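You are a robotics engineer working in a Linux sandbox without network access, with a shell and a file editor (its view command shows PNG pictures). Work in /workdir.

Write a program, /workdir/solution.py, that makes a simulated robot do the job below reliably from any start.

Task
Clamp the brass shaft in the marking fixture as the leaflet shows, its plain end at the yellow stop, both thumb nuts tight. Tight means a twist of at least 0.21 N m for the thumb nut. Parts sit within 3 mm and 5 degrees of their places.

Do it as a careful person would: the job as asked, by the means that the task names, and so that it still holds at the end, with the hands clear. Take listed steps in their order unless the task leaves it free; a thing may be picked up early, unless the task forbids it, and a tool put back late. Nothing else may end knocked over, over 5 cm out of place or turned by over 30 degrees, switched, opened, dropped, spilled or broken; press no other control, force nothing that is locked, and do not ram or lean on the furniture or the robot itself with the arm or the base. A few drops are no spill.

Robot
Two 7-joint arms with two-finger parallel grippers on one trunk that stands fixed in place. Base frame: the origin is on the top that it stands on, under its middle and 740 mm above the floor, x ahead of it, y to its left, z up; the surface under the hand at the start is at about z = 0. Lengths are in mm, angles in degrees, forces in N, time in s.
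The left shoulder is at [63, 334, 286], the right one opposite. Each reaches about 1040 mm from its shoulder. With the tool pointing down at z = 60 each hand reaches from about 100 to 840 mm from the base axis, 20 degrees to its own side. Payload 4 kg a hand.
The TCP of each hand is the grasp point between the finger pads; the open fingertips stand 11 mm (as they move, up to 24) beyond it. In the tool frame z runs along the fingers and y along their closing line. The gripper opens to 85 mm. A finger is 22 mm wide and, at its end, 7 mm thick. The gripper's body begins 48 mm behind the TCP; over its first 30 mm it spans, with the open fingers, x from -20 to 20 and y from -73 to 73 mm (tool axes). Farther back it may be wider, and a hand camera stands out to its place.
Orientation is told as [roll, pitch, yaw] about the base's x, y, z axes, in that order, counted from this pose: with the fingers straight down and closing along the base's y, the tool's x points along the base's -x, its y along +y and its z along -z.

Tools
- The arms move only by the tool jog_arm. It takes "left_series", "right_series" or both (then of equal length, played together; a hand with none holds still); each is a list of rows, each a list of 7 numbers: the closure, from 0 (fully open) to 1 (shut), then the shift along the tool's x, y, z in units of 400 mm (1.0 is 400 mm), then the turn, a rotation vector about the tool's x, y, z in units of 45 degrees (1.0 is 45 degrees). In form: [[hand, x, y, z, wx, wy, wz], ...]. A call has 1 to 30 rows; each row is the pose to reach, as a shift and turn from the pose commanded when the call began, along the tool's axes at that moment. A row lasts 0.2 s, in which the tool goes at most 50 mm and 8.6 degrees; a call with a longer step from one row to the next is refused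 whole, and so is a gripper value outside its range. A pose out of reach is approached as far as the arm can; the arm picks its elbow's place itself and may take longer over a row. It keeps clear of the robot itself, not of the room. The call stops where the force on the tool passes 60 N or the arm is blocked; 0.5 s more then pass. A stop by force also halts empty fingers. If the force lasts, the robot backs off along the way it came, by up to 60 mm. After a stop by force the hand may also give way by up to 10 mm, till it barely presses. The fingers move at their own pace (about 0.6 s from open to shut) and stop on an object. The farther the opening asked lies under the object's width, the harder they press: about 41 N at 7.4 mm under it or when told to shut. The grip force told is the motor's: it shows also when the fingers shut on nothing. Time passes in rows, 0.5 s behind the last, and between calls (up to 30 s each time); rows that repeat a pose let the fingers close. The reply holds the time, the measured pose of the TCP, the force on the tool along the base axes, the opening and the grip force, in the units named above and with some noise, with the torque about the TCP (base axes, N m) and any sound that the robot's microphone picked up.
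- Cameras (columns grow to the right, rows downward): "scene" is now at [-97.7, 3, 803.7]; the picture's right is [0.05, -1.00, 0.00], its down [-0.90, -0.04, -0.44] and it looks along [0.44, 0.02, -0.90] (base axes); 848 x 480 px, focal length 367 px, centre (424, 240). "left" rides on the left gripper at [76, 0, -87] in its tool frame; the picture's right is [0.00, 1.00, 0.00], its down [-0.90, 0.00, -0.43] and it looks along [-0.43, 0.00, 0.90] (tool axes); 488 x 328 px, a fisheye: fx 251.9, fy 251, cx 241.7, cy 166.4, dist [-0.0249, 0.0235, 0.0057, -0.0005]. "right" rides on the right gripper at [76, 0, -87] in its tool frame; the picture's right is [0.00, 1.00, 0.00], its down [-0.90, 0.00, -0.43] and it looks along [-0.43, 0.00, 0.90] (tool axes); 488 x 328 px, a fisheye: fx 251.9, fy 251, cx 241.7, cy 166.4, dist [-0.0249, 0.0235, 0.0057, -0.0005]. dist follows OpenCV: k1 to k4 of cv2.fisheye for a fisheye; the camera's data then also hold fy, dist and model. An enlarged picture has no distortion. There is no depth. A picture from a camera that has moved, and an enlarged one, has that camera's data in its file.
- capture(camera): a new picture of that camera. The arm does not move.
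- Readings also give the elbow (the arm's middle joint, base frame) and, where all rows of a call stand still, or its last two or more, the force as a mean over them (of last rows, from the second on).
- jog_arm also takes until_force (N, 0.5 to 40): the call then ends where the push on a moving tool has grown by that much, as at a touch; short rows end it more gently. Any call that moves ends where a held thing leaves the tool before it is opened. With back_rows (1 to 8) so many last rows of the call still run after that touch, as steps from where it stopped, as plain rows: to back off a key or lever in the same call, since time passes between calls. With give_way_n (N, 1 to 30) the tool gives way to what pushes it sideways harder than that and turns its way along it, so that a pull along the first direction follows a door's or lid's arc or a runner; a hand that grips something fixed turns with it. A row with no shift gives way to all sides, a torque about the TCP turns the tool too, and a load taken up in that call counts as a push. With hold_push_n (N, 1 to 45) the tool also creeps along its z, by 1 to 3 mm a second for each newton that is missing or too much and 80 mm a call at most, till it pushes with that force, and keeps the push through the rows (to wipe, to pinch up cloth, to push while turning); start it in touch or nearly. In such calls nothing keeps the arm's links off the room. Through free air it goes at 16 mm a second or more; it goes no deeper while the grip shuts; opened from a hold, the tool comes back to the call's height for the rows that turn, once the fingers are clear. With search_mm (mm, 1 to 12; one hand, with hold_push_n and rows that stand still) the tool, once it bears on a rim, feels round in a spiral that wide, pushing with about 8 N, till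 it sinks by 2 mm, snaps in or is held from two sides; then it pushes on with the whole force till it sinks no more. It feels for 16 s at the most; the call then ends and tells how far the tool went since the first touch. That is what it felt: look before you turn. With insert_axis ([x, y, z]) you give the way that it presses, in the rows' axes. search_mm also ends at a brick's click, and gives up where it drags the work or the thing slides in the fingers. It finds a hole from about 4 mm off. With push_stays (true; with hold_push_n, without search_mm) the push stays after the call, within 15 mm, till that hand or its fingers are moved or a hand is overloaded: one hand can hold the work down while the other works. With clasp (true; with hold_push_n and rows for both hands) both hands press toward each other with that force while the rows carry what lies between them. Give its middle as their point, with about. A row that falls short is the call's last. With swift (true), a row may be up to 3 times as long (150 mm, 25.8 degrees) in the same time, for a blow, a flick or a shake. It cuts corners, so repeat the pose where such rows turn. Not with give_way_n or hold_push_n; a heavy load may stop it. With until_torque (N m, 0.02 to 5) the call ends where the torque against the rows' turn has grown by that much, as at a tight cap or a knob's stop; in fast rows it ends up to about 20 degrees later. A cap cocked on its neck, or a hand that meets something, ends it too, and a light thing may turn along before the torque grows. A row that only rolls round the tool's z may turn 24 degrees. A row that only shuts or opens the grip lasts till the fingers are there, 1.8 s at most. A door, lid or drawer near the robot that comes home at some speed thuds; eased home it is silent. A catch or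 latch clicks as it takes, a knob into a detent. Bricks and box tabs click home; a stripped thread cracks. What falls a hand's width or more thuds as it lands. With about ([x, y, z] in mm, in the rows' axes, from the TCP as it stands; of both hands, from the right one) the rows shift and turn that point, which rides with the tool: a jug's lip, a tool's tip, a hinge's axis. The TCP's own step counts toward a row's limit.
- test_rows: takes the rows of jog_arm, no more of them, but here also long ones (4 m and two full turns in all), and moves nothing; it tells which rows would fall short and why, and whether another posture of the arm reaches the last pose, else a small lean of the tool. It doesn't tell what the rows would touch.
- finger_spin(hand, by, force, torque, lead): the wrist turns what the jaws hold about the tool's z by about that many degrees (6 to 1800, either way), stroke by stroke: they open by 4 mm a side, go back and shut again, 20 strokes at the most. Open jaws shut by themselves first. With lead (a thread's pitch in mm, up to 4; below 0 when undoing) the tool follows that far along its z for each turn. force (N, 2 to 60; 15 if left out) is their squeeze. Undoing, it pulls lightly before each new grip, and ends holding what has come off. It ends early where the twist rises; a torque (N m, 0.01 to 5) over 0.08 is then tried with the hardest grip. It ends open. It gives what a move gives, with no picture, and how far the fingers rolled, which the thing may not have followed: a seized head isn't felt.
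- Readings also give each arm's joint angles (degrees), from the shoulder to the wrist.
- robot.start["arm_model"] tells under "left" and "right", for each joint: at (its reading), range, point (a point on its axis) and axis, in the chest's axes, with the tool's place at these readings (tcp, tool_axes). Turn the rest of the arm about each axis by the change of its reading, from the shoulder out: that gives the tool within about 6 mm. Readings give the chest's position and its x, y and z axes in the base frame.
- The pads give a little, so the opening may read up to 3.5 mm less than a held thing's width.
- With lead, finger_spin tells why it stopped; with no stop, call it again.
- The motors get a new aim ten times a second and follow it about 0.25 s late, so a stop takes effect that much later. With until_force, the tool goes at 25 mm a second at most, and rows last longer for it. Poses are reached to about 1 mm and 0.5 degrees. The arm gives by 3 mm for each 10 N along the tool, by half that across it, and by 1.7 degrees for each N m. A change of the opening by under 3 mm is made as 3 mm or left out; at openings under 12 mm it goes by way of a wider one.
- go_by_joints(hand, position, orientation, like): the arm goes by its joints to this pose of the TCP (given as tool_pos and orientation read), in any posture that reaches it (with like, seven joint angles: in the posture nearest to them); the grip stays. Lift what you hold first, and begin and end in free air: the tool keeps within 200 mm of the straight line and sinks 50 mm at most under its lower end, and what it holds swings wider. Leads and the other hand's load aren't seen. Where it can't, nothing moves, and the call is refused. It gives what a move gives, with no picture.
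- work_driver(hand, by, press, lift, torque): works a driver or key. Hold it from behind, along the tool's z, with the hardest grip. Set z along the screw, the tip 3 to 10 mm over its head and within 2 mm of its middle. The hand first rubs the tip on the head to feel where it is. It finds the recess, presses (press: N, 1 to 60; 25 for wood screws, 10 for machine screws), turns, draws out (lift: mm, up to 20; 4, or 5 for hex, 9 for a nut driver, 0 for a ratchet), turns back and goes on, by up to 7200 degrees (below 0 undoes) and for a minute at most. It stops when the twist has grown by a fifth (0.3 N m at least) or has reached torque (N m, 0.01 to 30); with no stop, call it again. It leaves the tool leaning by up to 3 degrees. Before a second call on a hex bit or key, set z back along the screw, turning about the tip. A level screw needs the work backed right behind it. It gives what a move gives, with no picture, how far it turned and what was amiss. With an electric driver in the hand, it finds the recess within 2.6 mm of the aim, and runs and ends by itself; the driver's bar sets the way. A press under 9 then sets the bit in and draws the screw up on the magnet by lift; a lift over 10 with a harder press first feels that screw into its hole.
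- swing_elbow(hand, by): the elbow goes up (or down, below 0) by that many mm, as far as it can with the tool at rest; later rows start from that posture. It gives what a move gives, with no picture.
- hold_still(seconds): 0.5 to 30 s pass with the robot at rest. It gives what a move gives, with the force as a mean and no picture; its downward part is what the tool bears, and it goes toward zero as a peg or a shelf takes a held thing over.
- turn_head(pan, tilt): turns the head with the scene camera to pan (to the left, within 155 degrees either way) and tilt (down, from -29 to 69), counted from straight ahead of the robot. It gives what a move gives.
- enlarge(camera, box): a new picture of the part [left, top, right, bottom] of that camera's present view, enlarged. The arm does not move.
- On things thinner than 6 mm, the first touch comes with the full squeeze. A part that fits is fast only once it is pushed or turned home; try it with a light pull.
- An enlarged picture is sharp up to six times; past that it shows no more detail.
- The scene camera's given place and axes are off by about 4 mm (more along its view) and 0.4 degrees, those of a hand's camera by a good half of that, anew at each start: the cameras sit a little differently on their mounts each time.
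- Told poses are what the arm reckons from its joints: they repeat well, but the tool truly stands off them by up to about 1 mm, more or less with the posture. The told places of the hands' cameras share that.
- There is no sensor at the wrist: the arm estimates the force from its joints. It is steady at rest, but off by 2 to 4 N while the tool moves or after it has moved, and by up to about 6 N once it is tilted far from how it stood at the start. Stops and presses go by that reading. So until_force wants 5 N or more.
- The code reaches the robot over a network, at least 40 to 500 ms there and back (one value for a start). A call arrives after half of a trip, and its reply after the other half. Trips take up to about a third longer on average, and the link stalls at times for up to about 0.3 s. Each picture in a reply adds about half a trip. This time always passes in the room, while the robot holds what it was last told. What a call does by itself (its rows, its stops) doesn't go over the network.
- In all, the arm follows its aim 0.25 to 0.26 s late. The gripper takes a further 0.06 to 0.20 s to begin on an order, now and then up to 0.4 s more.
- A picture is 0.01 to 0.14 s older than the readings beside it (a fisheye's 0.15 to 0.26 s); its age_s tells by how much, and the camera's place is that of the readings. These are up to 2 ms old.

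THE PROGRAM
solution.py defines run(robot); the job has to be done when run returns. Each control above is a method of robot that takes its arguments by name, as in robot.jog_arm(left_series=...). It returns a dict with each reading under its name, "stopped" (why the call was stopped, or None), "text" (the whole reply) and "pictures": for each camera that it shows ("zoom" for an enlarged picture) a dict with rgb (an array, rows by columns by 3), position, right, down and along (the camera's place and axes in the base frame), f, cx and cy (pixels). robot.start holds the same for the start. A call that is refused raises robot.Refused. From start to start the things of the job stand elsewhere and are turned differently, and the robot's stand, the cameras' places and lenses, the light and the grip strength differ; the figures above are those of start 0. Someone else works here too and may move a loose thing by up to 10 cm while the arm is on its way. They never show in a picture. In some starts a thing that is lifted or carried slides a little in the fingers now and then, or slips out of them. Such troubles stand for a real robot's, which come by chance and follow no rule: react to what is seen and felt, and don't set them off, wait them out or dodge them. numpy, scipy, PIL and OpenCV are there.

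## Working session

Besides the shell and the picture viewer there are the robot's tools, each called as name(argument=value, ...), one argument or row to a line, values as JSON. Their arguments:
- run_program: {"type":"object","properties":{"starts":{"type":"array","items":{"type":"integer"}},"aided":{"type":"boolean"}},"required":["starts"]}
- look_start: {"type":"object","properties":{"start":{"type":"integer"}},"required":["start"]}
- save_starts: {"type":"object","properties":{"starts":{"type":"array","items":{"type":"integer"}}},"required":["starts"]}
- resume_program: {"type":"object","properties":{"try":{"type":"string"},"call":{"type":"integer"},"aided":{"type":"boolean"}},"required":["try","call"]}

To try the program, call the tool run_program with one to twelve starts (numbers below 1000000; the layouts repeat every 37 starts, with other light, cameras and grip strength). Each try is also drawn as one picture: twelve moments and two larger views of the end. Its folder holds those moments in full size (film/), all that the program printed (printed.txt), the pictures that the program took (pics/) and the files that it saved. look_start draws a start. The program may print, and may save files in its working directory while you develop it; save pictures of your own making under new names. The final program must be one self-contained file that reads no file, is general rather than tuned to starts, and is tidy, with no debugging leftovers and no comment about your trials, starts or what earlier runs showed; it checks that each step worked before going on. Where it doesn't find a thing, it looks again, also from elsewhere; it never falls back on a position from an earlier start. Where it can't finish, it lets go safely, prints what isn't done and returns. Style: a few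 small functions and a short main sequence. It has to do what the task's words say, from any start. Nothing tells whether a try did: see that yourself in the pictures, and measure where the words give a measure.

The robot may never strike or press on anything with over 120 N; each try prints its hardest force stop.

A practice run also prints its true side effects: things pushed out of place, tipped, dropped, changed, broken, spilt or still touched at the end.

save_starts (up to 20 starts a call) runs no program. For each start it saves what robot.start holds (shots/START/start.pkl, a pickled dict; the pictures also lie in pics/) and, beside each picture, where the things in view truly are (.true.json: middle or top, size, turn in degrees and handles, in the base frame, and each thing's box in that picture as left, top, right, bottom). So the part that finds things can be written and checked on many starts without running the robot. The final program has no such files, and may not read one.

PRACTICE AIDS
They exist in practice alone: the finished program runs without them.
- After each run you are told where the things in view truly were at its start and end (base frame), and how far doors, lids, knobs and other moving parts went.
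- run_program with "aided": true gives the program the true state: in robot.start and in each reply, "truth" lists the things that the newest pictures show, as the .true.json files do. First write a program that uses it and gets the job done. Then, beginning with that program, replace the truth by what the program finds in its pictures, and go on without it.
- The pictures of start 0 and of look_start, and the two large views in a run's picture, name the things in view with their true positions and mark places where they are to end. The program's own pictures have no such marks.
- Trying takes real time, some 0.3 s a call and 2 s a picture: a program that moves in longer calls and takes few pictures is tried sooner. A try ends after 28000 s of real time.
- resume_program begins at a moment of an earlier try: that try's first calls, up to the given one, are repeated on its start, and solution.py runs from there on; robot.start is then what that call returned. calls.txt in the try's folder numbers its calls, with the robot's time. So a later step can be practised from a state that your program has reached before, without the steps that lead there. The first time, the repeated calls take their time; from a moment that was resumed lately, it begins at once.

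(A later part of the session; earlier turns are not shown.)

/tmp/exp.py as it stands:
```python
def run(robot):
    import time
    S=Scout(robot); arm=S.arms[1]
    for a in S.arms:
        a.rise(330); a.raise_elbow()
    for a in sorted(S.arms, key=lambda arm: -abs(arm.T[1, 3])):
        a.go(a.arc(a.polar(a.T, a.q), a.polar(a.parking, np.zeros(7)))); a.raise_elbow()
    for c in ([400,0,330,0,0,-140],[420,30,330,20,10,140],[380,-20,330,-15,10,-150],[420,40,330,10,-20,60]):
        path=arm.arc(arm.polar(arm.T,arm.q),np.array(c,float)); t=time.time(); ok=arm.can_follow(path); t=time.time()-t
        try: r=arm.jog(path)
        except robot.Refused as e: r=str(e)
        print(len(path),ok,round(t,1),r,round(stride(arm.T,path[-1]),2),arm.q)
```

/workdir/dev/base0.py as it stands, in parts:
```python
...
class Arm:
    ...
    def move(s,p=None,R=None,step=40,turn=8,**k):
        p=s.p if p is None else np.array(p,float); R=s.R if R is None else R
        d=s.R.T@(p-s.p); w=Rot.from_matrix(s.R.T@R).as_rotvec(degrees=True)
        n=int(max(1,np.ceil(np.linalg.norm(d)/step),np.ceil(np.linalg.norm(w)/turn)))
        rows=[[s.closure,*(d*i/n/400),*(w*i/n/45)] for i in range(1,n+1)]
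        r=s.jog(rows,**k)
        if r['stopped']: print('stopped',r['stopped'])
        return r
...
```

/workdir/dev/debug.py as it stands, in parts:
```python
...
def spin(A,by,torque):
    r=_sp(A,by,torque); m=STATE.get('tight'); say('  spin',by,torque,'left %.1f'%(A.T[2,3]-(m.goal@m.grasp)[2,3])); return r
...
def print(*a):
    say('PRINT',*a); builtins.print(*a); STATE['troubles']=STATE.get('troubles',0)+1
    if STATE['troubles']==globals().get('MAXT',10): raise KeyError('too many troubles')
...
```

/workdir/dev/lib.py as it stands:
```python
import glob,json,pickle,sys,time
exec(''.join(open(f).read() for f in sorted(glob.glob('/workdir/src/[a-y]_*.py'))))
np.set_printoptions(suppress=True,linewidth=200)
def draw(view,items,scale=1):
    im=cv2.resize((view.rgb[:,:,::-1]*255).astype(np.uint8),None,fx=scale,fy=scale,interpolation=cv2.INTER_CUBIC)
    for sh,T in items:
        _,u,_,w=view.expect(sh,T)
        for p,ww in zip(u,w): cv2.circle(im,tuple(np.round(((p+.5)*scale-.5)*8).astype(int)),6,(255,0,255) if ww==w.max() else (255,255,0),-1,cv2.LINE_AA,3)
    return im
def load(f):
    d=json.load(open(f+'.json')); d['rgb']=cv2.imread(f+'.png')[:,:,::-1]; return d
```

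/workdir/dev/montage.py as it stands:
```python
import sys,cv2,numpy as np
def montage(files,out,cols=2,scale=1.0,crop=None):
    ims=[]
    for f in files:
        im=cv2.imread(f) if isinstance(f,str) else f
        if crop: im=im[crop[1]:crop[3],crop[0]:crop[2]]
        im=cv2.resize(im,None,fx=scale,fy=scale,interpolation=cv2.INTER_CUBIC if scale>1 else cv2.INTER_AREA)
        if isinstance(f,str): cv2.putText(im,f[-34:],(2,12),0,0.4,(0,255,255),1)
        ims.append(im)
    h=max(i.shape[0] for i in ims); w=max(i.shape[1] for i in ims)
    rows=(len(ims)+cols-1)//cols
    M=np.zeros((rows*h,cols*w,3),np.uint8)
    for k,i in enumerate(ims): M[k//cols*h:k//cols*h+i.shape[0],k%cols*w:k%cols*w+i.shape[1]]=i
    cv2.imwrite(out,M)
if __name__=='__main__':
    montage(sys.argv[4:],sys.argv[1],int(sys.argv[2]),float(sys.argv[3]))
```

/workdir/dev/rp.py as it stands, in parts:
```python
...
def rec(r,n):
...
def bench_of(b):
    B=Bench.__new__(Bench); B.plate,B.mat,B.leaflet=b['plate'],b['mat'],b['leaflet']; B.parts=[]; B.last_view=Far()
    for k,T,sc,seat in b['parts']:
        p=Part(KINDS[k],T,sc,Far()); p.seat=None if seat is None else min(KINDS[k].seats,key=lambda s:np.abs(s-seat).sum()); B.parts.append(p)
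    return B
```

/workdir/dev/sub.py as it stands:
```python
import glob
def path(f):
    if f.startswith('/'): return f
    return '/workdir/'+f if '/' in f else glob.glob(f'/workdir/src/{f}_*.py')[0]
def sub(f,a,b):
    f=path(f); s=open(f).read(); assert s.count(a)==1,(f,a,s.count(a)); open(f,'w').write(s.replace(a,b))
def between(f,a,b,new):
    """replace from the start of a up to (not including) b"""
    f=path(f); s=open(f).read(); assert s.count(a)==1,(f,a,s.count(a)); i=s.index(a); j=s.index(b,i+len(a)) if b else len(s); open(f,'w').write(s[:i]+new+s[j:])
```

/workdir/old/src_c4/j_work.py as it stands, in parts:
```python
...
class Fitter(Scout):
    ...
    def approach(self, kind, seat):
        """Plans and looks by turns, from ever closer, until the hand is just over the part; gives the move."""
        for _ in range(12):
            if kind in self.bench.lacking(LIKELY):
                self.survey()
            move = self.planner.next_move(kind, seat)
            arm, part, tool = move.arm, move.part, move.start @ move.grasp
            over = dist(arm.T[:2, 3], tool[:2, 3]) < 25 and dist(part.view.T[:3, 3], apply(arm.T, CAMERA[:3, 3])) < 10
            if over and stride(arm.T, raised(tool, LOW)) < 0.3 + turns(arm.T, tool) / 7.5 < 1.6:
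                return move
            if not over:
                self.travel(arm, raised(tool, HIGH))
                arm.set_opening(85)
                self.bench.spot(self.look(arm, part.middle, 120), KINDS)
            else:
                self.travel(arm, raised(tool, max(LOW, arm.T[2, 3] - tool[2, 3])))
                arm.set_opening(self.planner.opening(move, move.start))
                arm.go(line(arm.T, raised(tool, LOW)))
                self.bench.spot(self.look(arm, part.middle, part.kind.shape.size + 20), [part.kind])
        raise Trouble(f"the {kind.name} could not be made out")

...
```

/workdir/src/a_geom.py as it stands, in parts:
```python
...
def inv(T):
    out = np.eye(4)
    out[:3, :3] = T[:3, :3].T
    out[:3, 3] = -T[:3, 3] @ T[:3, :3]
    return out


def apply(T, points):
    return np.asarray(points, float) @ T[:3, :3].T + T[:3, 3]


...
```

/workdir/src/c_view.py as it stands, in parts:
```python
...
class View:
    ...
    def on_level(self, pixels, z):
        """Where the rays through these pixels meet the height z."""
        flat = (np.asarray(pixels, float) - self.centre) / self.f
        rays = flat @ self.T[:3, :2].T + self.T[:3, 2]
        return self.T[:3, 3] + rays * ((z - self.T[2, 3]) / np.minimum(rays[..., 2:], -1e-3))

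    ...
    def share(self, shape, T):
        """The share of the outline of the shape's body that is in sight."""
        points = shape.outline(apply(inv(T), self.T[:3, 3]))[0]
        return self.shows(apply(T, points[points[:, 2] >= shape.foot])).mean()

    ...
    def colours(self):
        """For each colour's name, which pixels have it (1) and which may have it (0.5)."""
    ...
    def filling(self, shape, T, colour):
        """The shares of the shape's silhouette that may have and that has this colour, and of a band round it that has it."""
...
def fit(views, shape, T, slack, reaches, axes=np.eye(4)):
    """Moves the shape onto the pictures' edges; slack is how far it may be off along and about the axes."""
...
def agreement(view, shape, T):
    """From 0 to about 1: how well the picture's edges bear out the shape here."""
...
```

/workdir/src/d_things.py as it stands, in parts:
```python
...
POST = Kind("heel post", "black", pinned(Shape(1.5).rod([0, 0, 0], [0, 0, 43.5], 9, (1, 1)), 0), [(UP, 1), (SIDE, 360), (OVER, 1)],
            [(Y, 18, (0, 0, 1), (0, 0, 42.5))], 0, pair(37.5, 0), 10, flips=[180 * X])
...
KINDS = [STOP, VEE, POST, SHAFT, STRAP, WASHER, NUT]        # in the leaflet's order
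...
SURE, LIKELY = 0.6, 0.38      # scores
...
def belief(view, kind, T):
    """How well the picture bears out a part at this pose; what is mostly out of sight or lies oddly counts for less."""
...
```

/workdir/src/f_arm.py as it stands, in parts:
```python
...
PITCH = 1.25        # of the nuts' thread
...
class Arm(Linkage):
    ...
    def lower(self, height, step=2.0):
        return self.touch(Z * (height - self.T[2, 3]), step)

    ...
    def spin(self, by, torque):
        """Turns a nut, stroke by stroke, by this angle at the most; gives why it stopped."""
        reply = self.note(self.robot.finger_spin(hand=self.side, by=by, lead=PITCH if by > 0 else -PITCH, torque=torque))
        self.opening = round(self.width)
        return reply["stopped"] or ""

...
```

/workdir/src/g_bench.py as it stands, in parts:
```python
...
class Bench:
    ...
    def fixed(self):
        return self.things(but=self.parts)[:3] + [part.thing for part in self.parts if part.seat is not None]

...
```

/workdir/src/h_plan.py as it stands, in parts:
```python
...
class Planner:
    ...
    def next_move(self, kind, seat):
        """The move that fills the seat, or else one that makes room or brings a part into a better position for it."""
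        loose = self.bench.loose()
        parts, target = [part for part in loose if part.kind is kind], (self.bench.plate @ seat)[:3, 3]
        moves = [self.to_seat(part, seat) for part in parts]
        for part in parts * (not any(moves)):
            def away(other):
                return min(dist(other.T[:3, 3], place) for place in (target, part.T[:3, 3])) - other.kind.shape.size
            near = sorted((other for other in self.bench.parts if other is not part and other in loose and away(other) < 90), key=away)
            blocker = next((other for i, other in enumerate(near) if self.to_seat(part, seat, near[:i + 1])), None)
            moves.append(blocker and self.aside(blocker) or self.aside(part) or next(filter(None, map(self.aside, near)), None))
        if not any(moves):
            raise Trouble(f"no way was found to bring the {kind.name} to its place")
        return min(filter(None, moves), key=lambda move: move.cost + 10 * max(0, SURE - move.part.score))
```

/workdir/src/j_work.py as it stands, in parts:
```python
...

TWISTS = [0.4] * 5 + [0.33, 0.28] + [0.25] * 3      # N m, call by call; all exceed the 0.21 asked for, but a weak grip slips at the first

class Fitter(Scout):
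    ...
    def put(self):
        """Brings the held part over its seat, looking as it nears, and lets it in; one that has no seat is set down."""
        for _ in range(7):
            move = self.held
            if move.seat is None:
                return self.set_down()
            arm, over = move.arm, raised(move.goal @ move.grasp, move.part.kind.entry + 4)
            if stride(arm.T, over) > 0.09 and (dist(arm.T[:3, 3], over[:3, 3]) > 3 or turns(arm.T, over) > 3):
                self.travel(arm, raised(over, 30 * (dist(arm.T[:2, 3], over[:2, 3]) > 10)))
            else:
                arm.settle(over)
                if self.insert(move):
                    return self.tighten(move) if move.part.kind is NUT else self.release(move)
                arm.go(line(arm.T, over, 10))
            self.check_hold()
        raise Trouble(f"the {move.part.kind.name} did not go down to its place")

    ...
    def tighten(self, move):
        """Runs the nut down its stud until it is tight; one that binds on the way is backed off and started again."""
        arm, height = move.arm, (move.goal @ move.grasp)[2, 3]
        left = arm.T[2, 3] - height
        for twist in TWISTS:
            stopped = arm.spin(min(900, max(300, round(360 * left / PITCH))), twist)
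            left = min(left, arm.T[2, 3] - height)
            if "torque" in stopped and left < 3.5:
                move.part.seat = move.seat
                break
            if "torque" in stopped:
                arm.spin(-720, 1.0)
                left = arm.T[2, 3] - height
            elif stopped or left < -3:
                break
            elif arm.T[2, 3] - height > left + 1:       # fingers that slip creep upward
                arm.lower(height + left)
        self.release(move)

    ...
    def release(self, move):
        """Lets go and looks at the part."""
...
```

```bash
cd /workdir; for s in 16 30 23 6 8 10; do echo "== $s"; grep -E "  spin|finger_spin|BLOCKED|PRINT|NOGO|FEEL|end real|sound" runs/034_start$s/log.txt | sed -E 's/\| fingers rolled/rolled/; s/the twist at the wrist rose to the torque asked for/TORQUE/; s/\[[-0-9., ]+\] \[[-0-9., ]+\]$//' | cut -c1-190; done
```

```text
== 16
[274s c161] FEEL moved [ -2.2   0.6 -11.6]
[435s c269] NOGO from (388.7 293.9 27.4 | 123.3 71.1 -61.1) [-23.1  59.   -2.7  97.4 -29.2  71.1 -17.4] to (388.7 293.9 72.4 | 123.3 71.1 -61.1) 4 at (388.5 293.9 71.6 | 123.4 71.2 -61.0) [-
[435s c269] PRINT Trying again: the left arm did not arrive (stopped in row 4 (left hand): the held thing left the tool; the commanded pose is now the measured one).
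[614s c389] PRINT Trying again: the fingers did not close squarely on the strap.
[774s c481] FEEL moved [ -1.8  -0.3 -33.1]
[855s c522] FEEL moved [ -1.2  -0.2 -17.9]
[935s c615] NOGO from (17.0 -196.8 72.3 | 69.4 -166.0 -0.1) [92.9 44.  -2.7 87.1  2.3 48.9 38.2] to (207.6 -52.6 156.3 | 68.9 -166.3 -0.0) 9 at (146.8 -118.4 123.6 | 68.8 -166.0 0.2) [ 76.5 
[935s c615] PRINT Trying again: the left arm did not arrive (stopped in row 6 (left hand): the held thing left the tool; the commanded pose is now the measured one).
[1247s c771] finger_spin stopped: None rolled: 900.0 strokes: 6 
[1247s c771]   spin 900 0.4 left 4.2
[1307s c772] finger_spin stopped: None rolled: 830.0 strokes: 6 
[1307s c772]   spin 900 0.4 left 2.0
[1365s c773] finger_spin stopped: None rolled: 584.0 strokes: 5 
[1365s c773]   spin 584 0.4 left 0.8
[1397s c774] finger_spin stopped: it turns too hard, or the strokes slip, at about 0.36 N m rolled: 231.0 strokes: 4 
[1397s c774]   spin 300 0.4 left 1.9
[1446s c794] finger_spin stopped: None rolled: 300.0 strokes: 3 
[1446s c794]   spin 300 0.4 left 1.1
[1474s c795] finger_spin stopped: it turns too hard, or the strokes slip, at about 0.34 N m rolled: 90.0 strokes: 4 
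[1474s c795]   spin 300 0.4 left 2.2
[1532s c813] finger_spin stopped: None rolled: 300.0 strokes: 4 
[1532s c813]   spin 300 0.4 left 2.3
[1568s c815] finger_spin stopped: None rolled: 300.0 strokes: 3 
[1568s c815]   spin 300 0.4 left 2.2
[1613s c817] finger_spin stopped: None rolled: 300.0 strokes: 5 
[1613s c817]   spin 300 0.4 left 0.3
[1636s c818] finger_spin stopped: None rolled: 300.0 strokes: 3 
[1636s c818]   spin 300 0.4 left 1.5
[1671s c820] finger_spin stopped: None rolled: 300.0 strokes: 3 
[1671s c820]   spin 300 0.4 left 1.9
[1717s c822] finger_spin stopped: None rolled: 300.0 strokes: 5 
[1717s c822]   spin 300 0.33 left 1.0
[1743s c823] finger_spin stopped: None rolled: 300.0 strokes: 3 
[1743s c823]   spin 300 0.28 left 1.5
[1775s c825] finger_spin stopped: TORQUE rolled: 58.0 strokes: 4 
[1775s c825]   spin 300 0.25 left 0.3
[1928s c892] finger_spin stopped: None rolled: 850.0 strokes: 6 
[1928s c892]   spin 900 0.4 left 6.5
[2000s c893] finger_spin stopped: None rolled: 900.0 strokes: 6 
[2000s c893]   spin 900 0.4 left 3.0
[2056s c894] finger_spin stopped: it turns too hard, or the strokes slip, at about 0.35 N m rolled: 476.0 strokes: 5 
[2056s c894]   spin 858 0.4 left 2.2
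[2124s c913] finger_spin stopped: None rolled: 300.0 strokes: 6 
[2124s c913]   spin 300 0.4 left 0.3
[2155s c914] finger_spin stopped: it turns too hard, or the strokes slip, at about 0.36 N m rolled: 148.0 strokes: 4 
[2155s c914]   spin 300 0.4 left 0.2
[2210s c934] finger_spin stopped: TORQUE rolled: 178.0 strokes: 4 
[2210s c934]   spin 300 0.4 left 0.4
[2214s c938] PRINT The shaft is clamped and both thumb nuts are tight.
[2226s c943] end real 3147 cpu 347 ['880400', '402424']
== 30
[126s c81] FEEL moved [-1.   0.4 -9.3]
[191s c121] FEEL moved [  0.2  -0.4 -10.8]
[219s c194] BLOCKED the right arm found no clear path (164.0 -557.7 331.8 | 150.7 -98.0 0.5) (145.2 326.5 149.8 | -141.1 78.1 37.8)
[223s c215] BLOCKED the left arm found no clear path (162.1 557.6 331.2 | -150.8 -98.0 -0.0) (146.3 324.8 149.6 | -130.5 72.2 54.1)
[482s c416] BLOCKED the left arm found no clear path (161.2 557.3 331.2 | 151.0 97.9 -0.3) (258.1 -103.8 137.7 | -102.8 99.4 42.6)
[945s c691] finger_spin stopped: None rolled: 900.0 strokes: 6 
[945s c691]   spin 900 0.4 left 5.4
[1016s c692] finger_spin stopped: None rolled: 900.0 strokes: 6 
[1016s c692]   spin 900 0.4 left 3.0
[1079s c693] finger_spin stopped: None rolled: 730.0 strokes: 5 
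[1079s c693]   spin 857 0.4 left 3.5
[1127s c694] finger_spin stopped: the grip shut on nothing rolled: 360.0 strokes: 3 
[1127s c694]   spin 857 0.4 left 9.2
[1175s c713] finger_spin stopped: None rolled: 300.0 strokes: 3 
[1175s c713]   spin 300 0.4 left 1.6
[1210s c715] finger_spin stopped: None rolled: 300.0 strokes: 3 
[1210s c715]   spin 300 0.4 left 1.4
[1234s c717] finger_spin stopped: None rolled: 300.0 strokes: 3 
[1234s c717]   spin 300 0.4 left 1.3
[1268s c719] finger_spin stopped: None rolled: 300.0 strokes: 3 
[1268s c719]   spin 300 0.4 left 1.4
[1303s c721] finger_spin stopped: None rolled: 300.0 strokes: 3 
[1303s c721]   spin 300 0.4 left 1.0
[1328s c722] finger_spin stopped: None rolled: 300.0 strokes: 3 
[1328s c722]   spin 300 0.33 left 2.4
[1350s c724] finger_spin stopped: TORQUE rolled: 21.0 strokes: 2 
[1350s c724]   spin 300 0.28 left 0.1
[1476s c775] finger_spin stopped: None rolled: 870.0 strokes: 6 
[1476s c775]   spin 900 0.4 left 5.8
[1548s c776] finger_spin stopped: None rolled: 900.0 strokes: 6 
[1548s c776]   spin 900 0.4 left 3.6
[1620s c777] finger_spin stopped: None rolled: 720.0 strokes: 6 
[1620s c777]   spin 900 0.4 left 2.5
[1678s c778] finger_spin stopped: it turns too hard, or the strokes slip, at about 0.34 N m rolled: 425.0 strokes: 5 
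[1678s c778]   spin 721 0.4 left 2.1
[1735s c797] finger_spin stopped: None rolled: 300.0 strokes: 3 
[1735s c797]   spin 300 0.4 left -0.5
[1770s c798] finger_spin stopped: None rolled: 300.0 strokes: 5 
[1770s c798]   spin 300 0.4 left -0.2
[1802s c799] finger_spin stopped: None rolled: 300.0 strokes: 3 
[1802s c799]   spin 300 0.4 left -0.2
[1836s c800] finger_spin stopped: None rolled: 300.0 strokes: 3 
[1836s c800]   spin 300 0.4 left -0.9
[1864s c801] finger_spin stopped: it turns too hard, or the strokes slip, at about 0.35 N m rolled: 130.0 strokes: 4 
[1864s c801]   spin 300 0.4 left -0.9
[1909s c820] finger_spin stopped: None rolled: 300.0 strokes: 3 
[1909s c820]   spin 300 0.4 left -0.0
[1941s c821] finger_spin stopped: None rolled: 300.0 strokes: 3 
[1941s c821]   spin 300 0.4 left -0.3
[1970s c822] finger_spin stopped: it turns too hard, or the strokes slip, at about 0.32 N m rolled: 116.0 strokes: 4 
[1970s c822]   spin 300 0.4 left -0.0
[2020s c841] finger_spin stopped: TORQUE rolled: 174.0 strokes: 4 
[2020s c841]   spin 300 0.4 left 0.2
[2024s c845] PRINT The shaft is clamped and both thumb nuts are tight.
[2035s c850] end real 3080 cpu 284 ['907912', '250684']
== 23
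[650s c353] PRINT Trying again: no way was found to bring the heel post to its place.
[1210s c639] finger_spin stopped: None rolled: 870.0 strokes: 6 
[1210s c639]   spin 900 0.4 left 5.3
[1283s c640] finger_spin stopped: None rolled: 900.0 strokes: 6 
[1283s c640]   spin 900 0.4 left 3.7
[1347s c641] finger_spin stopped: None rolled: 720.0 strokes: 5 
[1347s c641]   spin 900 0.4 left 4.9
[1408s c643] finger_spin stopped: None rolled: 540.0 strokes: 5 
[1408s c643]   spin 900 0.4 left 8.3
[1451s c645] finger_spin stopped: it turns too hard, or the strokes slip, at about 0.36 N m rolled: 264.0 strokes: 4 
[1451s c645]   spin 900 0.4 left 6.2
[1513s c666] finger_spin stopped: None rolled: 300.0 strokes: 3 
[1513s c666]   spin 300 0.4 left 1.7
[1539s c668] finger_spin stopped: None rolled: 300.0 strokes: 3 
[1539s c668]   spin 300 0.4 left 2.4
[1584s c670] finger_spin stopped: None rolled: 300.0 strokes: 4 
[1584s c670]   spin 300 0.4 left 2.0
[1621s c672] finger_spin stopped: None rolled: 300.0 strokes: 3 
[1621s c672]   spin 300 0.4 left 1.5
[1653s c674] finger_spin stopped: it turns too hard, or the strokes slip, at about 0.36 N m rolled: 158.0 strokes: 4 
[1653s c674]   spin 300 0.4 left 2.3
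[1718s c692] finger_spin stopped: None rolled: 300.0 strokes: 5 
[1718s c692]   spin 300 0.4 left 3.0
[1752s c694] finger_spin stopped: None rolled: 300.0 strokes: 3 
[1752s c694]   spin 300 0.4 left 1.4
[1786s c695] finger_spin stopped: None rolled: 300.0 strokes: 3 
[1786s c695]   spin 300 0.4 left 4.0
[1818s c697] finger_spin stopped: it turns too hard, or the strokes slip, at about 0.32 N m rolled: 198.0 strokes: 4 
[1818s c697]   spin 300 0.4 left 2.2
[1881s c718] finger_spin stopped: None rolled: 300.0 strokes: 3 
[1881s c718]   spin 300 0.4 left 2.3
[1917s c720] finger_spin stopped: None rolled: 300.0 strokes: 5 
[1917s c720]   spin 300 0.4 left 2.9
[1952s c722] finger_spin stopped: None rolled: 300.0 strokes: 3 
[1952s c722]   spin 300 0.4 left 2.5
[1987s c724] finger_spin stopped: None rolled: 300.0 strokes: 3 
[1987s c724]   spin 300 0.4 left 3.0
[2013s c726] finger_spin stopped: None rolled: 300.0 strokes: 3 
[2013s c726]   spin 300 0.4 left 2.1
[2051s c728] finger_spin stopped: None rolled: 300.0 strokes: 3 
[2051s c728]   spin 300 0.33 left 2.1
[2104s c730] finger_spin stopped: None rolled: 300.0 strokes: 7 
[2104s c730]   spin 300 0.28 left 0.9
[2136s c731] finger_spin stopped: TORQUE rolled: 73.0 strokes: 4 
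[2136s c731]   spin 300 0.25 left 1.1
[2318s c800] finger_spin stopped: None rolled: 900.0 strokes: 6 
[2318s c800]   spin 900 0.4 left 4.3
[2389s c801] finger_spin stopped: None rolled: 900.0 strokes: 6 
[2389s c801]   spin 900 0.4 left 2.9
[2443s c802] finger_spin stopped: it turns too hard, or the strokes slip, at about 0.32 N m rolled: 409.0 strokes: 5 
[2443s c802]   spin 837 0.4 left 2.6
[2509s c822] finger_spin stopped: None rolled: 300.0 strokes: 4 
[2509s c822]   spin 300 0.4 left -0.3
[2533s c823] finger_spin stopped: None rolled: 300.0 strokes: 3 
[2533s c823]   spin 300 0.4 left -0.5
[2569s c824] finger_spin stopped: None rolled: 300.0 strokes: 3 
[2569s c824]   spin 300 0.4 left 0.1
[2605s c825] finger_spin stopped: None rolled: 300.0 strokes: 4 
[2605s c825]   spin 300 0.4 left 0.7
[2629s c827] finger_spin stopped: None rolled: 300.0 strokes: 3 
[2629s c827]   spin 300 0.4 left -0.1
[2674s c828] finger_spin stopped: None rolled: 300.0 strokes: 5 
[2674s c828]   spin 300 0.33 left -0.0
[2719s c829] finger_spin stopped: None rolled: 300.0 strokes: 6 
[2719s c829]   spin 300 0.28 left 0.4
[2731s c830] finger_spin stopped: TORQUE rolled: 17.0 strokes: 2 
[2731s c830]   spin 300 0.25 left 0.3
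[2735s c833] PRINT The shaft is clamped and both thumb nuts are tight.
[2747s c838] end real 3872 cpu 320 ['930436', '411520']
== 6
[164s c75] FEEL moved [ 0.4 -0.5 -9.7]
[989s c480] finger_spin stopped: None rolled: 890.0 strokes: 6 
[989s c480]   spin 900 0.4 left 4.5
[1061s c481] finger_spin stopped: None rolled: 900.0 strokes: 6 
[1061s c481]   spin 900 0.4 left 2.6
[1124s c482] finger_spin stopped: None rolled: 720.0 strokes: 5 
[1124s c482]   spin 748 0.4 left 0.8
[1165s c483] finger_spin stopped: it turns too hard, or the strokes slip, at about 0.35 N m rolled: 223.0 strokes: 4 
[1165s c483]   spin 300 0.4 left 1.5
[1220s c500] finger_spin stopped: it turns too hard, or the strokes slip, at about 0.37 N m rolled: 117.0 strokes: 4 
[1220s c500]   spin 300 0.4 left 0.8
[1288s c519] finger_spin stopped: TORQUE rolled: 201.0 strokes: 5 
[1288s c519]   spin 300 0.4 left 1.2
[1490s c598] finger_spin stopped: None rolled: 900.0 strokes: 6 
[1490s c598]   spin 900 0.4 left 5.1
[1562s c599] finger_spin stopped: None rolled: 900.0 strokes: 6 
[1562s c599]   spin 900 0.4 left 2.5
[1632s c600] finger_spin stopped: TORQUE rolled: 570.0 strokes: 6 
[1632s c600]   spin 713 0.4 left 1.1
[1637s c604] PRINT The shaft is clamped and both thumb nuts are tight.
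[1651s c609] end real 2113 cpu 189 ['927244', '409468']
== 8
[283s c152] FEEL moved [ -0.1   0.3 -10. ]
[361s c194] FEEL moved [-1.9 -2.9 -9.9]
[892s c454] finger_spin stopped: None rolled: 900.0 strokes: 6 
[892s c454]   spin 900 0.4 left 3.2
[955s c455] finger_spin stopped: None rolled: 810.0 strokes: 6 
[955s c455]   spin 900 0.4 left 0.6
[986s c456] finger_spin stopped: None rolled: 300.0 strokes: 3 
[986s c456]   spin 300 0.4 left -0.9
[1021s c457] finger_spin stopped: None rolled: 300.0 strokes: 3 
[1021s c457]   spin 300 0.4 left -1.5
[1051s c458] finger_spin stopped: it turns too hard, or the strokes slip, at about 0.38 N m rolled: 127.0 strokes: 4 
[1051s c458]   spin 300 0.4 left -1.3
[1119s c474] finger_spin stopped: None rolled: 300.0 strokes: 6 
[1119s c474]   spin 300 0.4 left -1.5
[1153s c475] finger_spin stopped: it turns too hard, or the strokes slip, at about 0.38 N m rolled: 260.0 strokes: 4 
[1153s c475]   spin 300 0.4 left -1.2
[1216s c497] finger_spin stopped: None rolled: 300.0 strokes: 3 
[1216s c497]   spin 300 0.4 left 2.0
[1244s c499] finger_spin stopped: None rolled: 300.0 strokes: 3 
[1244s c499]   spin 300 0.4 left -0.9
[1284s c500] finger_spin stopped: TORQUE rolled: 273.0 strokes: 4 
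[1284s c500]   spin 300 0.4 left -1.1
[1410s c572] FEEL moved [ 0.9 -2.7 -6.3]
[1472s c573] finger_spin stopped: None rolled: 900.0 strokes: 6 
[1472s c573]   spin 900 0.4 left 6.3
[1544s c574] finger_spin stopped: None rolled: 900.0 strokes: 6 
[1544s c574]   spin 900 0.4 left 2.1
[1602s c575] finger_spin stopped: None rolled: 590.0 strokes: 5 
[1602s c575]   spin 590 0.4 left 1.6
[1634s c576] finger_spin stopped: it turns too hard, or the strokes slip, at about 0.35 N m rolled: 205.0 strokes: 4 
[1634s c576]   spin 446 0.4 left 2.3
[1696s c595] finger_spin stopped: None rolled: 300.0 strokes: 3 
[1696s c595]   spin 300 0.4 left 1.8
[1725s c596] finger_spin stopped: it turns too hard, or the strokes slip, at about 0.34 N m rolled: 141.0 strokes: 4 
[1725s c596]   spin 300 0.4 left 2.5
[1780s c615] finger_spin stopped: None rolled: 300.0 strokes: 3 
[1780s c615]   spin 300 0.4 left 1.8
[1832s c616] finger_spin stopped: it turns too hard, or the strokes slip, at about 0.39 N m rolled: 240.0 strokes: 6 
[1832s c616]   spin 300 0.4 left 3.0
[1886s c633] finger_spin stopped: None rolled: 300.0 strokes: 3 
[1886s c633]   spin 300 0.4 left 0.6
[1919s c634] finger_spin stopped: None rolled: 300.0 strokes: 3 
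[1919s c634]   spin 300 0.4 left 1.4
[1971s c636] finger_spin stopped: it turns too hard, or the strokes slip, at about 0.34 N m rolled: 270.0 strokes: 7 
[1971s c636]   spin 300 0.4 left 0.6
[2028s c651] finger_spin stopped: it turns too hard, or the strokes slip, at about 0.33 N m rolled: 260.0 strokes: 4 
[2028s c651]   spin 300 0.4 left 0.8
[2090s c668] finger_spin stopped: None rolled: 300.0 strokes: 3 
[2090s c668]   spin 300 0.4 left 1.5
[2115s c669] finger_spin stopped: None rolled: 300.0 strokes: 3 
[2115s c669]   spin 300 0.4 left 1.3
[2148s c670] finger_spin stopped: None rolled: 300.0 strokes: 3 
[2148s c670]   spin 300 0.4 left 1.9
[2184s c672] finger_spin stopped: None rolled: 300.0 strokes: 3 
[2184s c672]   spin 300 0.4 left 1.1
[2228s c673] finger_spin stopped: None rolled: 300.0 strokes: 5 
[2228s c673]   spin 300 0.4 left 1.7
[2260s c675] finger_spin stopped: TORQUE rolled: 203.0 strokes: 4 
[2260s c675]   spin 300 0.33 left 1.6
[2265s c679] PRINT The shaft is clamped and both thumb nuts are tight.
[2279s c684] end real 3169 cpu 247 ['911136', '260048']
== 10
[138s c79] FEEL moved [  0.1   0.  -10.2]
[348s c202] FEEL moved [-1.1  0.4 -9.4]
[845s c488] finger_spin stopped: None rolled: 890.0 strokes: 6 
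[845s c488]   spin 900 0.4 left 4.8
[906s c489] finger_spin stopped: None rolled: 720.0 strokes: 5 
[906s c489]   spin 900 0.4 left 3.3
[972s c490] finger_spin stopped: TORQUE rolled: 585.0 strokes: 6 
[972s c490]   spin 900 0.4 left 2.0
[1144s c563] finger_spin stopped: None rolled: 900.0 strokes: 6 
[1144s c563]   spin 900 0.4 left 4.6
[1218s c564] finger_spin stopped: None rolled: 900.0 strokes: 6 
[1218s c564]   spin 900 0.4 left 1.8
[1268s c565] finger_spin stopped: TORQUE rolled: 407.0 strokes: 5 
[1268s c565]   spin 518 0.4 left 0.9
[1272s c569] PRINT The shaft is clamped and both thumb nuts are tight.
[1282s c573] end real 1680 cpu 190 ['892404', '401184']
```

```bash
cd /workdir; dev/lf 034_start16 340 440 230; echo; dev/lf 034_start23 290 400 230; grep -n "rolled" /tmp/exp3.py /tmp/exp.py dev/*.py | head
```

```text
c345 touch left -0.1 moved [ 0.2 0. -6.3] dF [ 0.1 -1. 1.1]
c349 v054_hold slip (-1.3 -2.5 5.1 | 0 -4.0 0.5) a0.77 w24.1 shaft(230.6 -260.9 64.2 T86 s0.82) seat left w24 c0.5 L4/4 TRUE[-2.6 -2.1 3.8]T1
c353 v055_hold slip (-0.3 0.3 -0.3 | 0 0 0.1) a0.68 w24.1 plate (3.3 0 -0.1 | 0 0 0.1) shaft(178.8 8.7 105.9 T90 s0.82) seat left w24 c0.3 L4/4 TRUE[-1.8 -1.7 3.1]T5
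c356 v056_hold slip (0.4 -0.2 0.2 | 0 0.1 0) a0.69 w24.1 plate (0 -0.3 -0.3 | 0 0 0) shaft(182.9 7.9 75.3 T90 s0.82) seat left w24 c0.3 L4/4 TRUE[-1.9 -0.9 3.7]T4
c361 touch left 0.5 moved [ 0.3 -0.2 -16.8] dF [-0.4 -1.3 0.8]
c362 touch left 5.5 moved [-0.5 -5.9 0.2] dF [ 0.5 2.7 -0.9]
c364 touch left 0.7 moved [-0.2 0.8 -8.7] dF [-1.4 -0.1 3.8]
c368 v057_spot shaft(182.8 3.2 50.4 T90 s0.67)
c368 confirm shaft(182.8 3.2 50.4 T90 s0.67) SEATED TRUE[-2.8 -0.2 -1.4]T9
c368 FILL strap
c368 plan strap(337.2 -168.3 8.8 T0 s0.97) seat right w22 c3.5 L0/0 TRUE[-2.2 0.3 -0.8]T0
c380 v058_spot strap(334.2 -167.0 8.4 T0 s0.87)
c380 plan strap(334.2 -167.0 8.4 T0 s0.87) seat right w22 c2.4 L0/0 TRUE[ 0.8 -1. -0.4]T0
c384 v059_spot strap(334.2 -167.0 8.2 T0 s0.90)
c384 plan strap(334.2 -167.0 8.2 T0 s0.90) seat right w22 c2.4 L0/0 TRUE[ 0.8 -1. -0.2]T0
c387 touch left -0.2 moved [-0.6 0.4 -6.5] dF [1.6 0.7 0.2]
c389 PRINT Trying again: the fingers did not close squarely on the strap.
c393 plan strap(334.2 -167.0 8.2 T0 s0.90) seat left w22 c3.6 L0/0 TRUE[-24.2 -57. -0.2]T0
c404 v060_spot strap(312.6 -222.1 8.4 T0 s0.84)
c404 plan strap(312.6 -222.1 8.4 T0 s0.84) seat left w22 c3.2 L0/0 TRUE[-2.6 -1.9 -0.4]T0
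c409 v061_spot strap(312.6 -222.4 8.4 T0 s0.87) washer(156.8 -261.7 9.5 T0 s0.77)
c409 plan strap(312.6 -222.4 8.4 T0 s0.87) seat left w22 c2.5 L0/0 TRUE[-2.6 -1.6 -0.4]T0
c413 v062_spot strap(312.0 -222.0 6.6 T0 s0.92)
c413 plan strap(312.0 -222.0 6.6 T0 s0.92) seat left w22 c2.7 L0/0 TRUE[-2. -2. 1.4]T0
c416 touch left 0.4 moved [-0.3 -0.4 -5.5] dF [ 0.2 0.3 -0.7]
c420 v063_hold slip (0.5 -2.4 -1.4 | 0 0 0.4) a0.89 w22.1 strap(313.1 -219.9 52.1 T0 s0.92) seat left w22 c2.0 L0/0 TRUE[-2.1 -2.1 -0.1]T0
c424 v064_hold slip (0.4 0.9 0.1 | 0 0 0.1) a0.89 w22.1 plate (-2.6 1.1 -0.2 | 0 0 0) strap(214.7 -56.0 136.3 T0 s0.92) seat left w22 c0.7 L0/0 TRUE[-0.7 -2. -0.3]T0
c427 v065_hold slip (-0.7 0 0 | -0.2 0 -0.1) a0.88 w22.1 strap(211.2 -53.1 108.0 T0 s0.92) seat left w22 c0.7 L0/0 TRUE[-0.2 -1.9 -0. ]T0
c429 touch left 1.1 moved [ 0. -0.8 -38.8] dF [-0.7 1.3 2.3]
c433 v066_spot strap(213.0 -53.5 69.8 T0 s0.92)
c433 confirm strap(213.0 -53.5 69.8 T0 s0.92) SEATED TRUE[-2. -2.5 -1.8]T0
c433 FILL strap
c433 plan strap(-10.4 -217.0 6.3 T4 s0.89) seat left w22 c6.6 L4/0 TRUE[-1.6 -2. 1.7]T0

c290 v046_spot strap(433.6 -555.5 8.8 T0 s0.98) washer(303.6 -466.1 9.8 T0 s0.95) post(325.2 -309.2 32.0 T0 s0.85)
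c294 v048_spot nut(177.2 -482.5 8.8 T0 s0.78)
c299 v049_spot washer(301.3 -386.6 9.8 T0 s0.74) post(356.5 -267.1 36.0 T0 s0.50) lack ['heel post']
c306 v050_spot lack ['heel post']
c310 v051_spot lack ['heel post']
c315 v052_spot lack ['heel post']
c320 v053_spot lack ['heel post']
c324 v054_spot lack ['heel post']
c328 v055_spot lack ['heel post']
c336 v056_spot post(324.0 -315.0 32.0 T0 s0.85)
c341 v057_spot post(324.6 -315.2 32.0 T0 s0.83) washer(301.4 -386.6 9.8 T0 s0.79)
c341 surveyed; leaflet (505.9 -191.5 0 | 0 0 -4.5) [[598.0, -204.0, 133.0]]
c341 plan post(324.6 -315.2 32.0 T0 s0.83) seat right w18 c1.8 L8/8 TRUE[ 0.4 1.2 -1. ]T0
c347 v058_spot washer(301.2 -386.3 9.8 T0 s0.81) post(353.0 -265.7 32.6 T4 s0.46) lack ['heel post']
c347 plan shaft(353.8 -496.8 17.4 T90 s0.77) ASIDE right w24 c3.7 L0/0 TRUE[ 1.2 -5.2 0.6]T8
c353 v059_spot strap(434.8 -561.5 8.7 T0 s0.95) washer(304.6 -471.0 9.7 T0 s0.91) shaft(355.3 -501.7 19.0 T90 s0.78) nut(293.8 -588.9 8.8 T0 s0.60) lack ['heel post', 'thumb nut']
c353 PRINT Trying again: no way was found to bring the heel post to its place.
c368 v060_spot washer(301.3 -380.6 9.8 T0 s0.97) strap(433.6 -555.4 8.8 T0 s0.97) washer(303.6 -466.0 9.8 T0 s0.93) strap(500.0 146.5 8.8 T0 s0.93) post(325.2 -309.2 32.0 T0 s0.84) shaft(354.2 -496.4 18.9 T90 s0.78) nut(333.3 -88.
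c370 v061_spot lack ['thumb nut']
c372 v062_spot nut(177.1 -482.5 8.8 T0 s0.75) nut(292.7 -589.2 8.8 T0 s0.53) lack ['thumb nut']
c377 v063_spot post(324.8 -315.0 32.0 T0 s0.84) washer(301.6 -386.5 9.8 T0 s0.78) lack ['thumb nut']
c381 v064_spot nut(293.4 -590.4 8.8 T0 s0.68)
c381 surveyed; leaflet (505.9 -191.5 0 | 0 0 -4.5) []
c381 plan post(324.8 -315.0 32.0 T0 s0.84) seat right w18 c2.2 L8/8 TRUE[ 0.2 1. -1. ]T0
c387 v065_spot washer(301.5 -386.0 9.7 T0 s0.80) post(321.6 -310.7 32.0 T180 s0.39) lack ['heel post']
c387 plan post(321.6 -310.7 32.0 T180 s0.39) ASIDE right w18 c0.1 L45/45 TRUE[ 3.4 -3.3 -1. ]T0
c392 v066_spot post(325.2 -314.1 32.2 T0 s0.55) lack ['heel post']
c392 plan post(325.2 -314.1 32.2 T0 s0.55) seat right w18 c1.8 L8/8 TRUE[-0.2 0.1 -1.2]T0
c397 v067_spot post(324.6 -314.7 32.0 T0 s0.78)
c397 plan post(324.6 -314.7 32.0 T0 s0.78) seat right w18 c1.3 L8/8 TRUE[ 0.4 0.7 -1. ]T0
```

```bash
cd /workdir; dev/py dev/montage.py /tmp/a.png 3 1.0 runs/034_start23/v0{49,57,58,65,66,67}_spot.jpg; dev/lf 034_start23 255 290 200
```

```text
c258 v041_spot strap(430.7 -259.6 8.7 T0 s0.90) lack ['heel post']
c258 plan strap(430.7 -259.6 8.7 T0 s0.90) ASIDE right w22 c3.3 L0/0 TRUE[-0.7 1.6 -0.7]T0
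c262 v042_spot strap(430.6 -259.3 8.6 T0 s0.95) lack ['heel post']
c262 plan strap(430.6 -259.3 8.6 T0 s0.95) ASIDE right w22 c3.3 L0/0 TRUE[-0.6 1.3 -0.6]T0
c264 touch left 0.2 moved [ 0.4 0.2 -5.3] dF [-0.3 -0.5 0.6]
c268 v043_hold slip (-0.4 1.1 0.3 | -0.1 -0.1 0.2) a0.87 w22.1 strap(431.6 -259.9 53.3 T0 s0.95) ASIDE right w22 c3.3 L0/0 TRUE[-0.6 1.9 -0.3]T0
c272 v044_hold slip (0.3 0 -0.6 | -0.1 0.1 0) a0.85 w22.1 strap(499.5 140.4 39.2 T0 s0.95) ASIDE right w22 c3.3 L0/0 TRUE[-0.5 1.6 -1.2]T0
c274 touch left 3.0 moved [ 0. -0.3 -15.1] dF [0.3 0.9 2.1]
c278 v045_spot strap(500.0 139.7 8.6 T0 s0.96) lack ['heel post']
c278 confirm strap(500.0 139.7 8.6 T0 s0.96) loose (-0.3 -0.1 -0.1 | 0 0 0.1) TRUE[-1. 1.3 -0.6]T0
c290 v046_spot strap(433.6 -555.5 8.8 T0 s0.98) washer(303.6 -466.1 9.8 T0 s0.95) post(325.2 -309.2 32.0 T0 s0.85)
```

View /tmp/a.png

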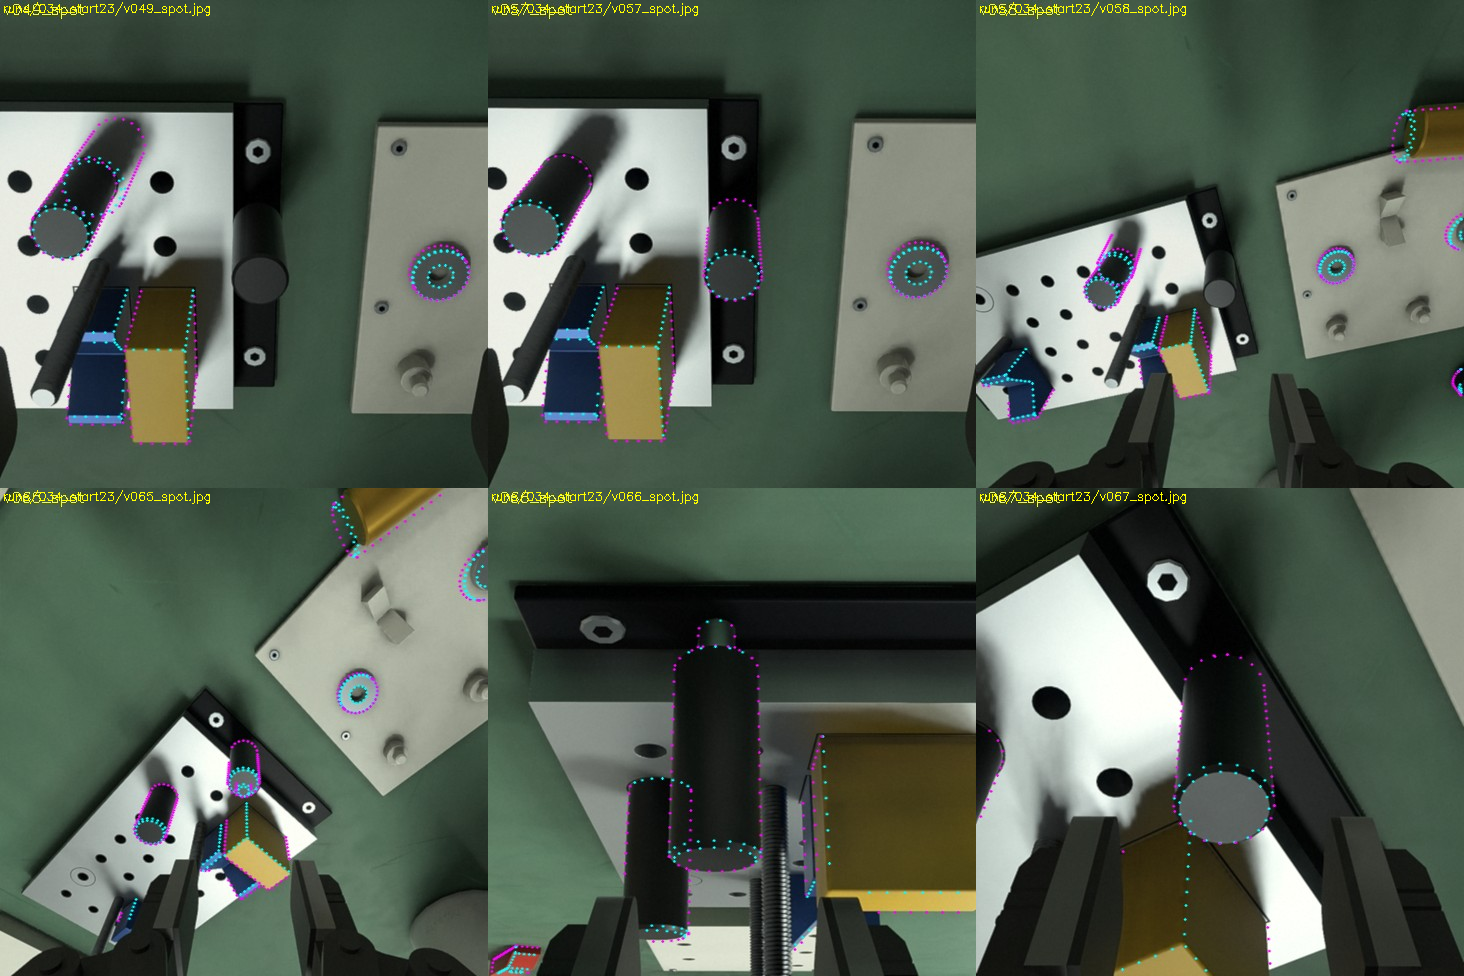

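```bash
cd /workdir/dev; cat > t.py <<'E'
from rp import *
D57,_,_=rec('034_start23',57); T0=[T for k,T,sc,seat in D57['after']['parts'] if KINDS[k] is POST and seat is None][0]
for n in (49,56,57,58,63,65,66,67):
    D,arms,v=rec('034_start23',n); B=bench_of(D['before']); v.things=v.robot+B.fixed()
    T=fit([v],POST.shape,T0,[5,5,5,4,4,10],(5,4,3,2,1,1,0.5))
    a=(belief(v,POST,T),*v.filling(POST.shape,T,'black'))
    pixels = np.argwhere(v.colours['black']); at = np.abs(apply(inv(B.plate), v.on_level(pixels[:, ::-1], 4)))[:, :2]
    v.colours['black'][tuple(pixels[((at >= (0,94)) & (at < (66,121))).all(axis=1)].T)] = 0.5
    b=(belief(v,POST,T),*v.filling(POST.shape,T,'black'))
    print(n,apply(T,POST.shape.middle).round(1),'a%.2f'%agreement(v,POST.shape,T),'share%.2f'%v.share(POST.shape,T),np.round(a,2),np.round(b,2))
E
./py t.py
```

```text
49 [ 323.8 -315.1   30.3] a0.83 share0.96 [0.58 1.   0.67 0.34] [0.88 1.   0.   0.01]
56 [ 324.7 -314.6   32.8] a0.80 share0.93 [0.65 1.   0.69 0.24] [0.86 1.   0.28 0.  ]
57 [ 323.6 -315.1   30. ] a0.84 share0.95 [0.55 1.   0.44 0.39] [0.83 1.   0.   0.07]
58 [ 324.2 -315.    31.1] a0.65 share0.97 [0.35 1.   0.22 0.54] [0.25 1.   0.   0.16]
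63 [ 323.9 -315.    30.3] a0.84 share0.96 [0.57 1.   0.64 0.36] [0.86 1.   0.   0.03]
65 [ 323.4 -312.7   27.1] a0.62 share0.96 [0.22 1.   0.12 0.6 ] [0.24 1.   0.04 0.21]
66 [ 325.2 -314.5   32.3] a0.92 share1.00 [0.29 0.99 0.48 0.66] [0.56 0.99 0.48 0.35]
67 [ 324.2 -314.4   31.3] a0.78 share0.97 [0.43 1.   0.28 0.49] [0.77 1.   0.09 0.08]
```

```bash
cd /workdir; dev/py - <<'E'
from sub import *
between('j','        for twist in TWISTS:','        self.release(move)\n\n    def set_down','''        for _ in range(12):
            stopped, rolled = arm.spin(min(900, max(300, round(left / PITCH * 360))), np.interp(left, (-3, -1), TWISTS).item())
            left = min(left - rolled / 360 * PITCH, arm.T[2, 3] - height)
            if "torque" in stopped and left < 3.5:
                move.part.seat = move.seat
                break
            if "torque" in stopped:
                arm.spin(-720, 1.0)
                left = arm.T[2, 3] - height
            elif "nothing" in stopped or left < -7:
                break
            elif arm.T[2, 3] > height + max(0, left) + 1:       # the fingers creep upward as they slip
                arm.lower(height + max(0, left))
''')
between('j','TWISTS = ','\n\n','''TWISTS = 0.25, 0.3      # N m, both with a margin over the 0.21 asked for; the lesser is for a weak grip that slips on a nut that is down''')
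sub('f','''by this angle at the most; gives why it stopped."""''','''by this angle at the most; gives why it stopped and how far the fingers rolled."""''')
sub('f','''        return reply["stopped"] or ""''','''        return reply["stopped"] or "", reply["fingers rolled"]''')
sub('h','''        for part in parts * (not any(moves)):
''','''        for part in [part for part in parts if not any(moves) and (part.score > SURE or self.shunned)]:
''')
E
cat > solution.py <<'E'
def run(robot):
    r = robot.finger_spin(hand="left", by=30)
    print({k: v for k, v in r.items() if k not in ("text", "pictures") and not k.startswith(("left", "right"))})
E
sed -n '/def next_move/,$p' src/h_plan.py
```

```text
    def next_move(self, kind, seat):
        """The move that fills the seat, or else one that makes room or brings a part into a better position for it."""
        loose = self.bench.loose()
        parts, target = [part for part in loose if part.kind is kind], (self.bench.plate @ seat)[:3, 3]
        moves = [self.to_seat(part, seat) for part in parts]
        for part in [part for part in parts if not any(moves) and (part.score > SURE or self.shunned)]:
            def away(other):
                return min(dist(other.T[:3, 3], place) for place in (target, part.T[:3, 3])) - other.kind.shape.size
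            near = sorted((other for other in self.bench.parts if other is not part and other in loose and away(other) < 90), key=away)
            blocker = next((other for i, other in enumerate(near) if self.to_seat(part, seat, near[:i + 1])), None)
            moves.append(blocker and self.aside(blocker) or self.aside(part) or next(filter(None, map(self.aside, near)), None))
        if not any(moves):
            raise Trouble(f"no way was found to bring the {kind.name} to its place")
        return min(filter(None, moves), key=lambda move: move.cost + 10 * max(0, SURE - move.part.score))
```

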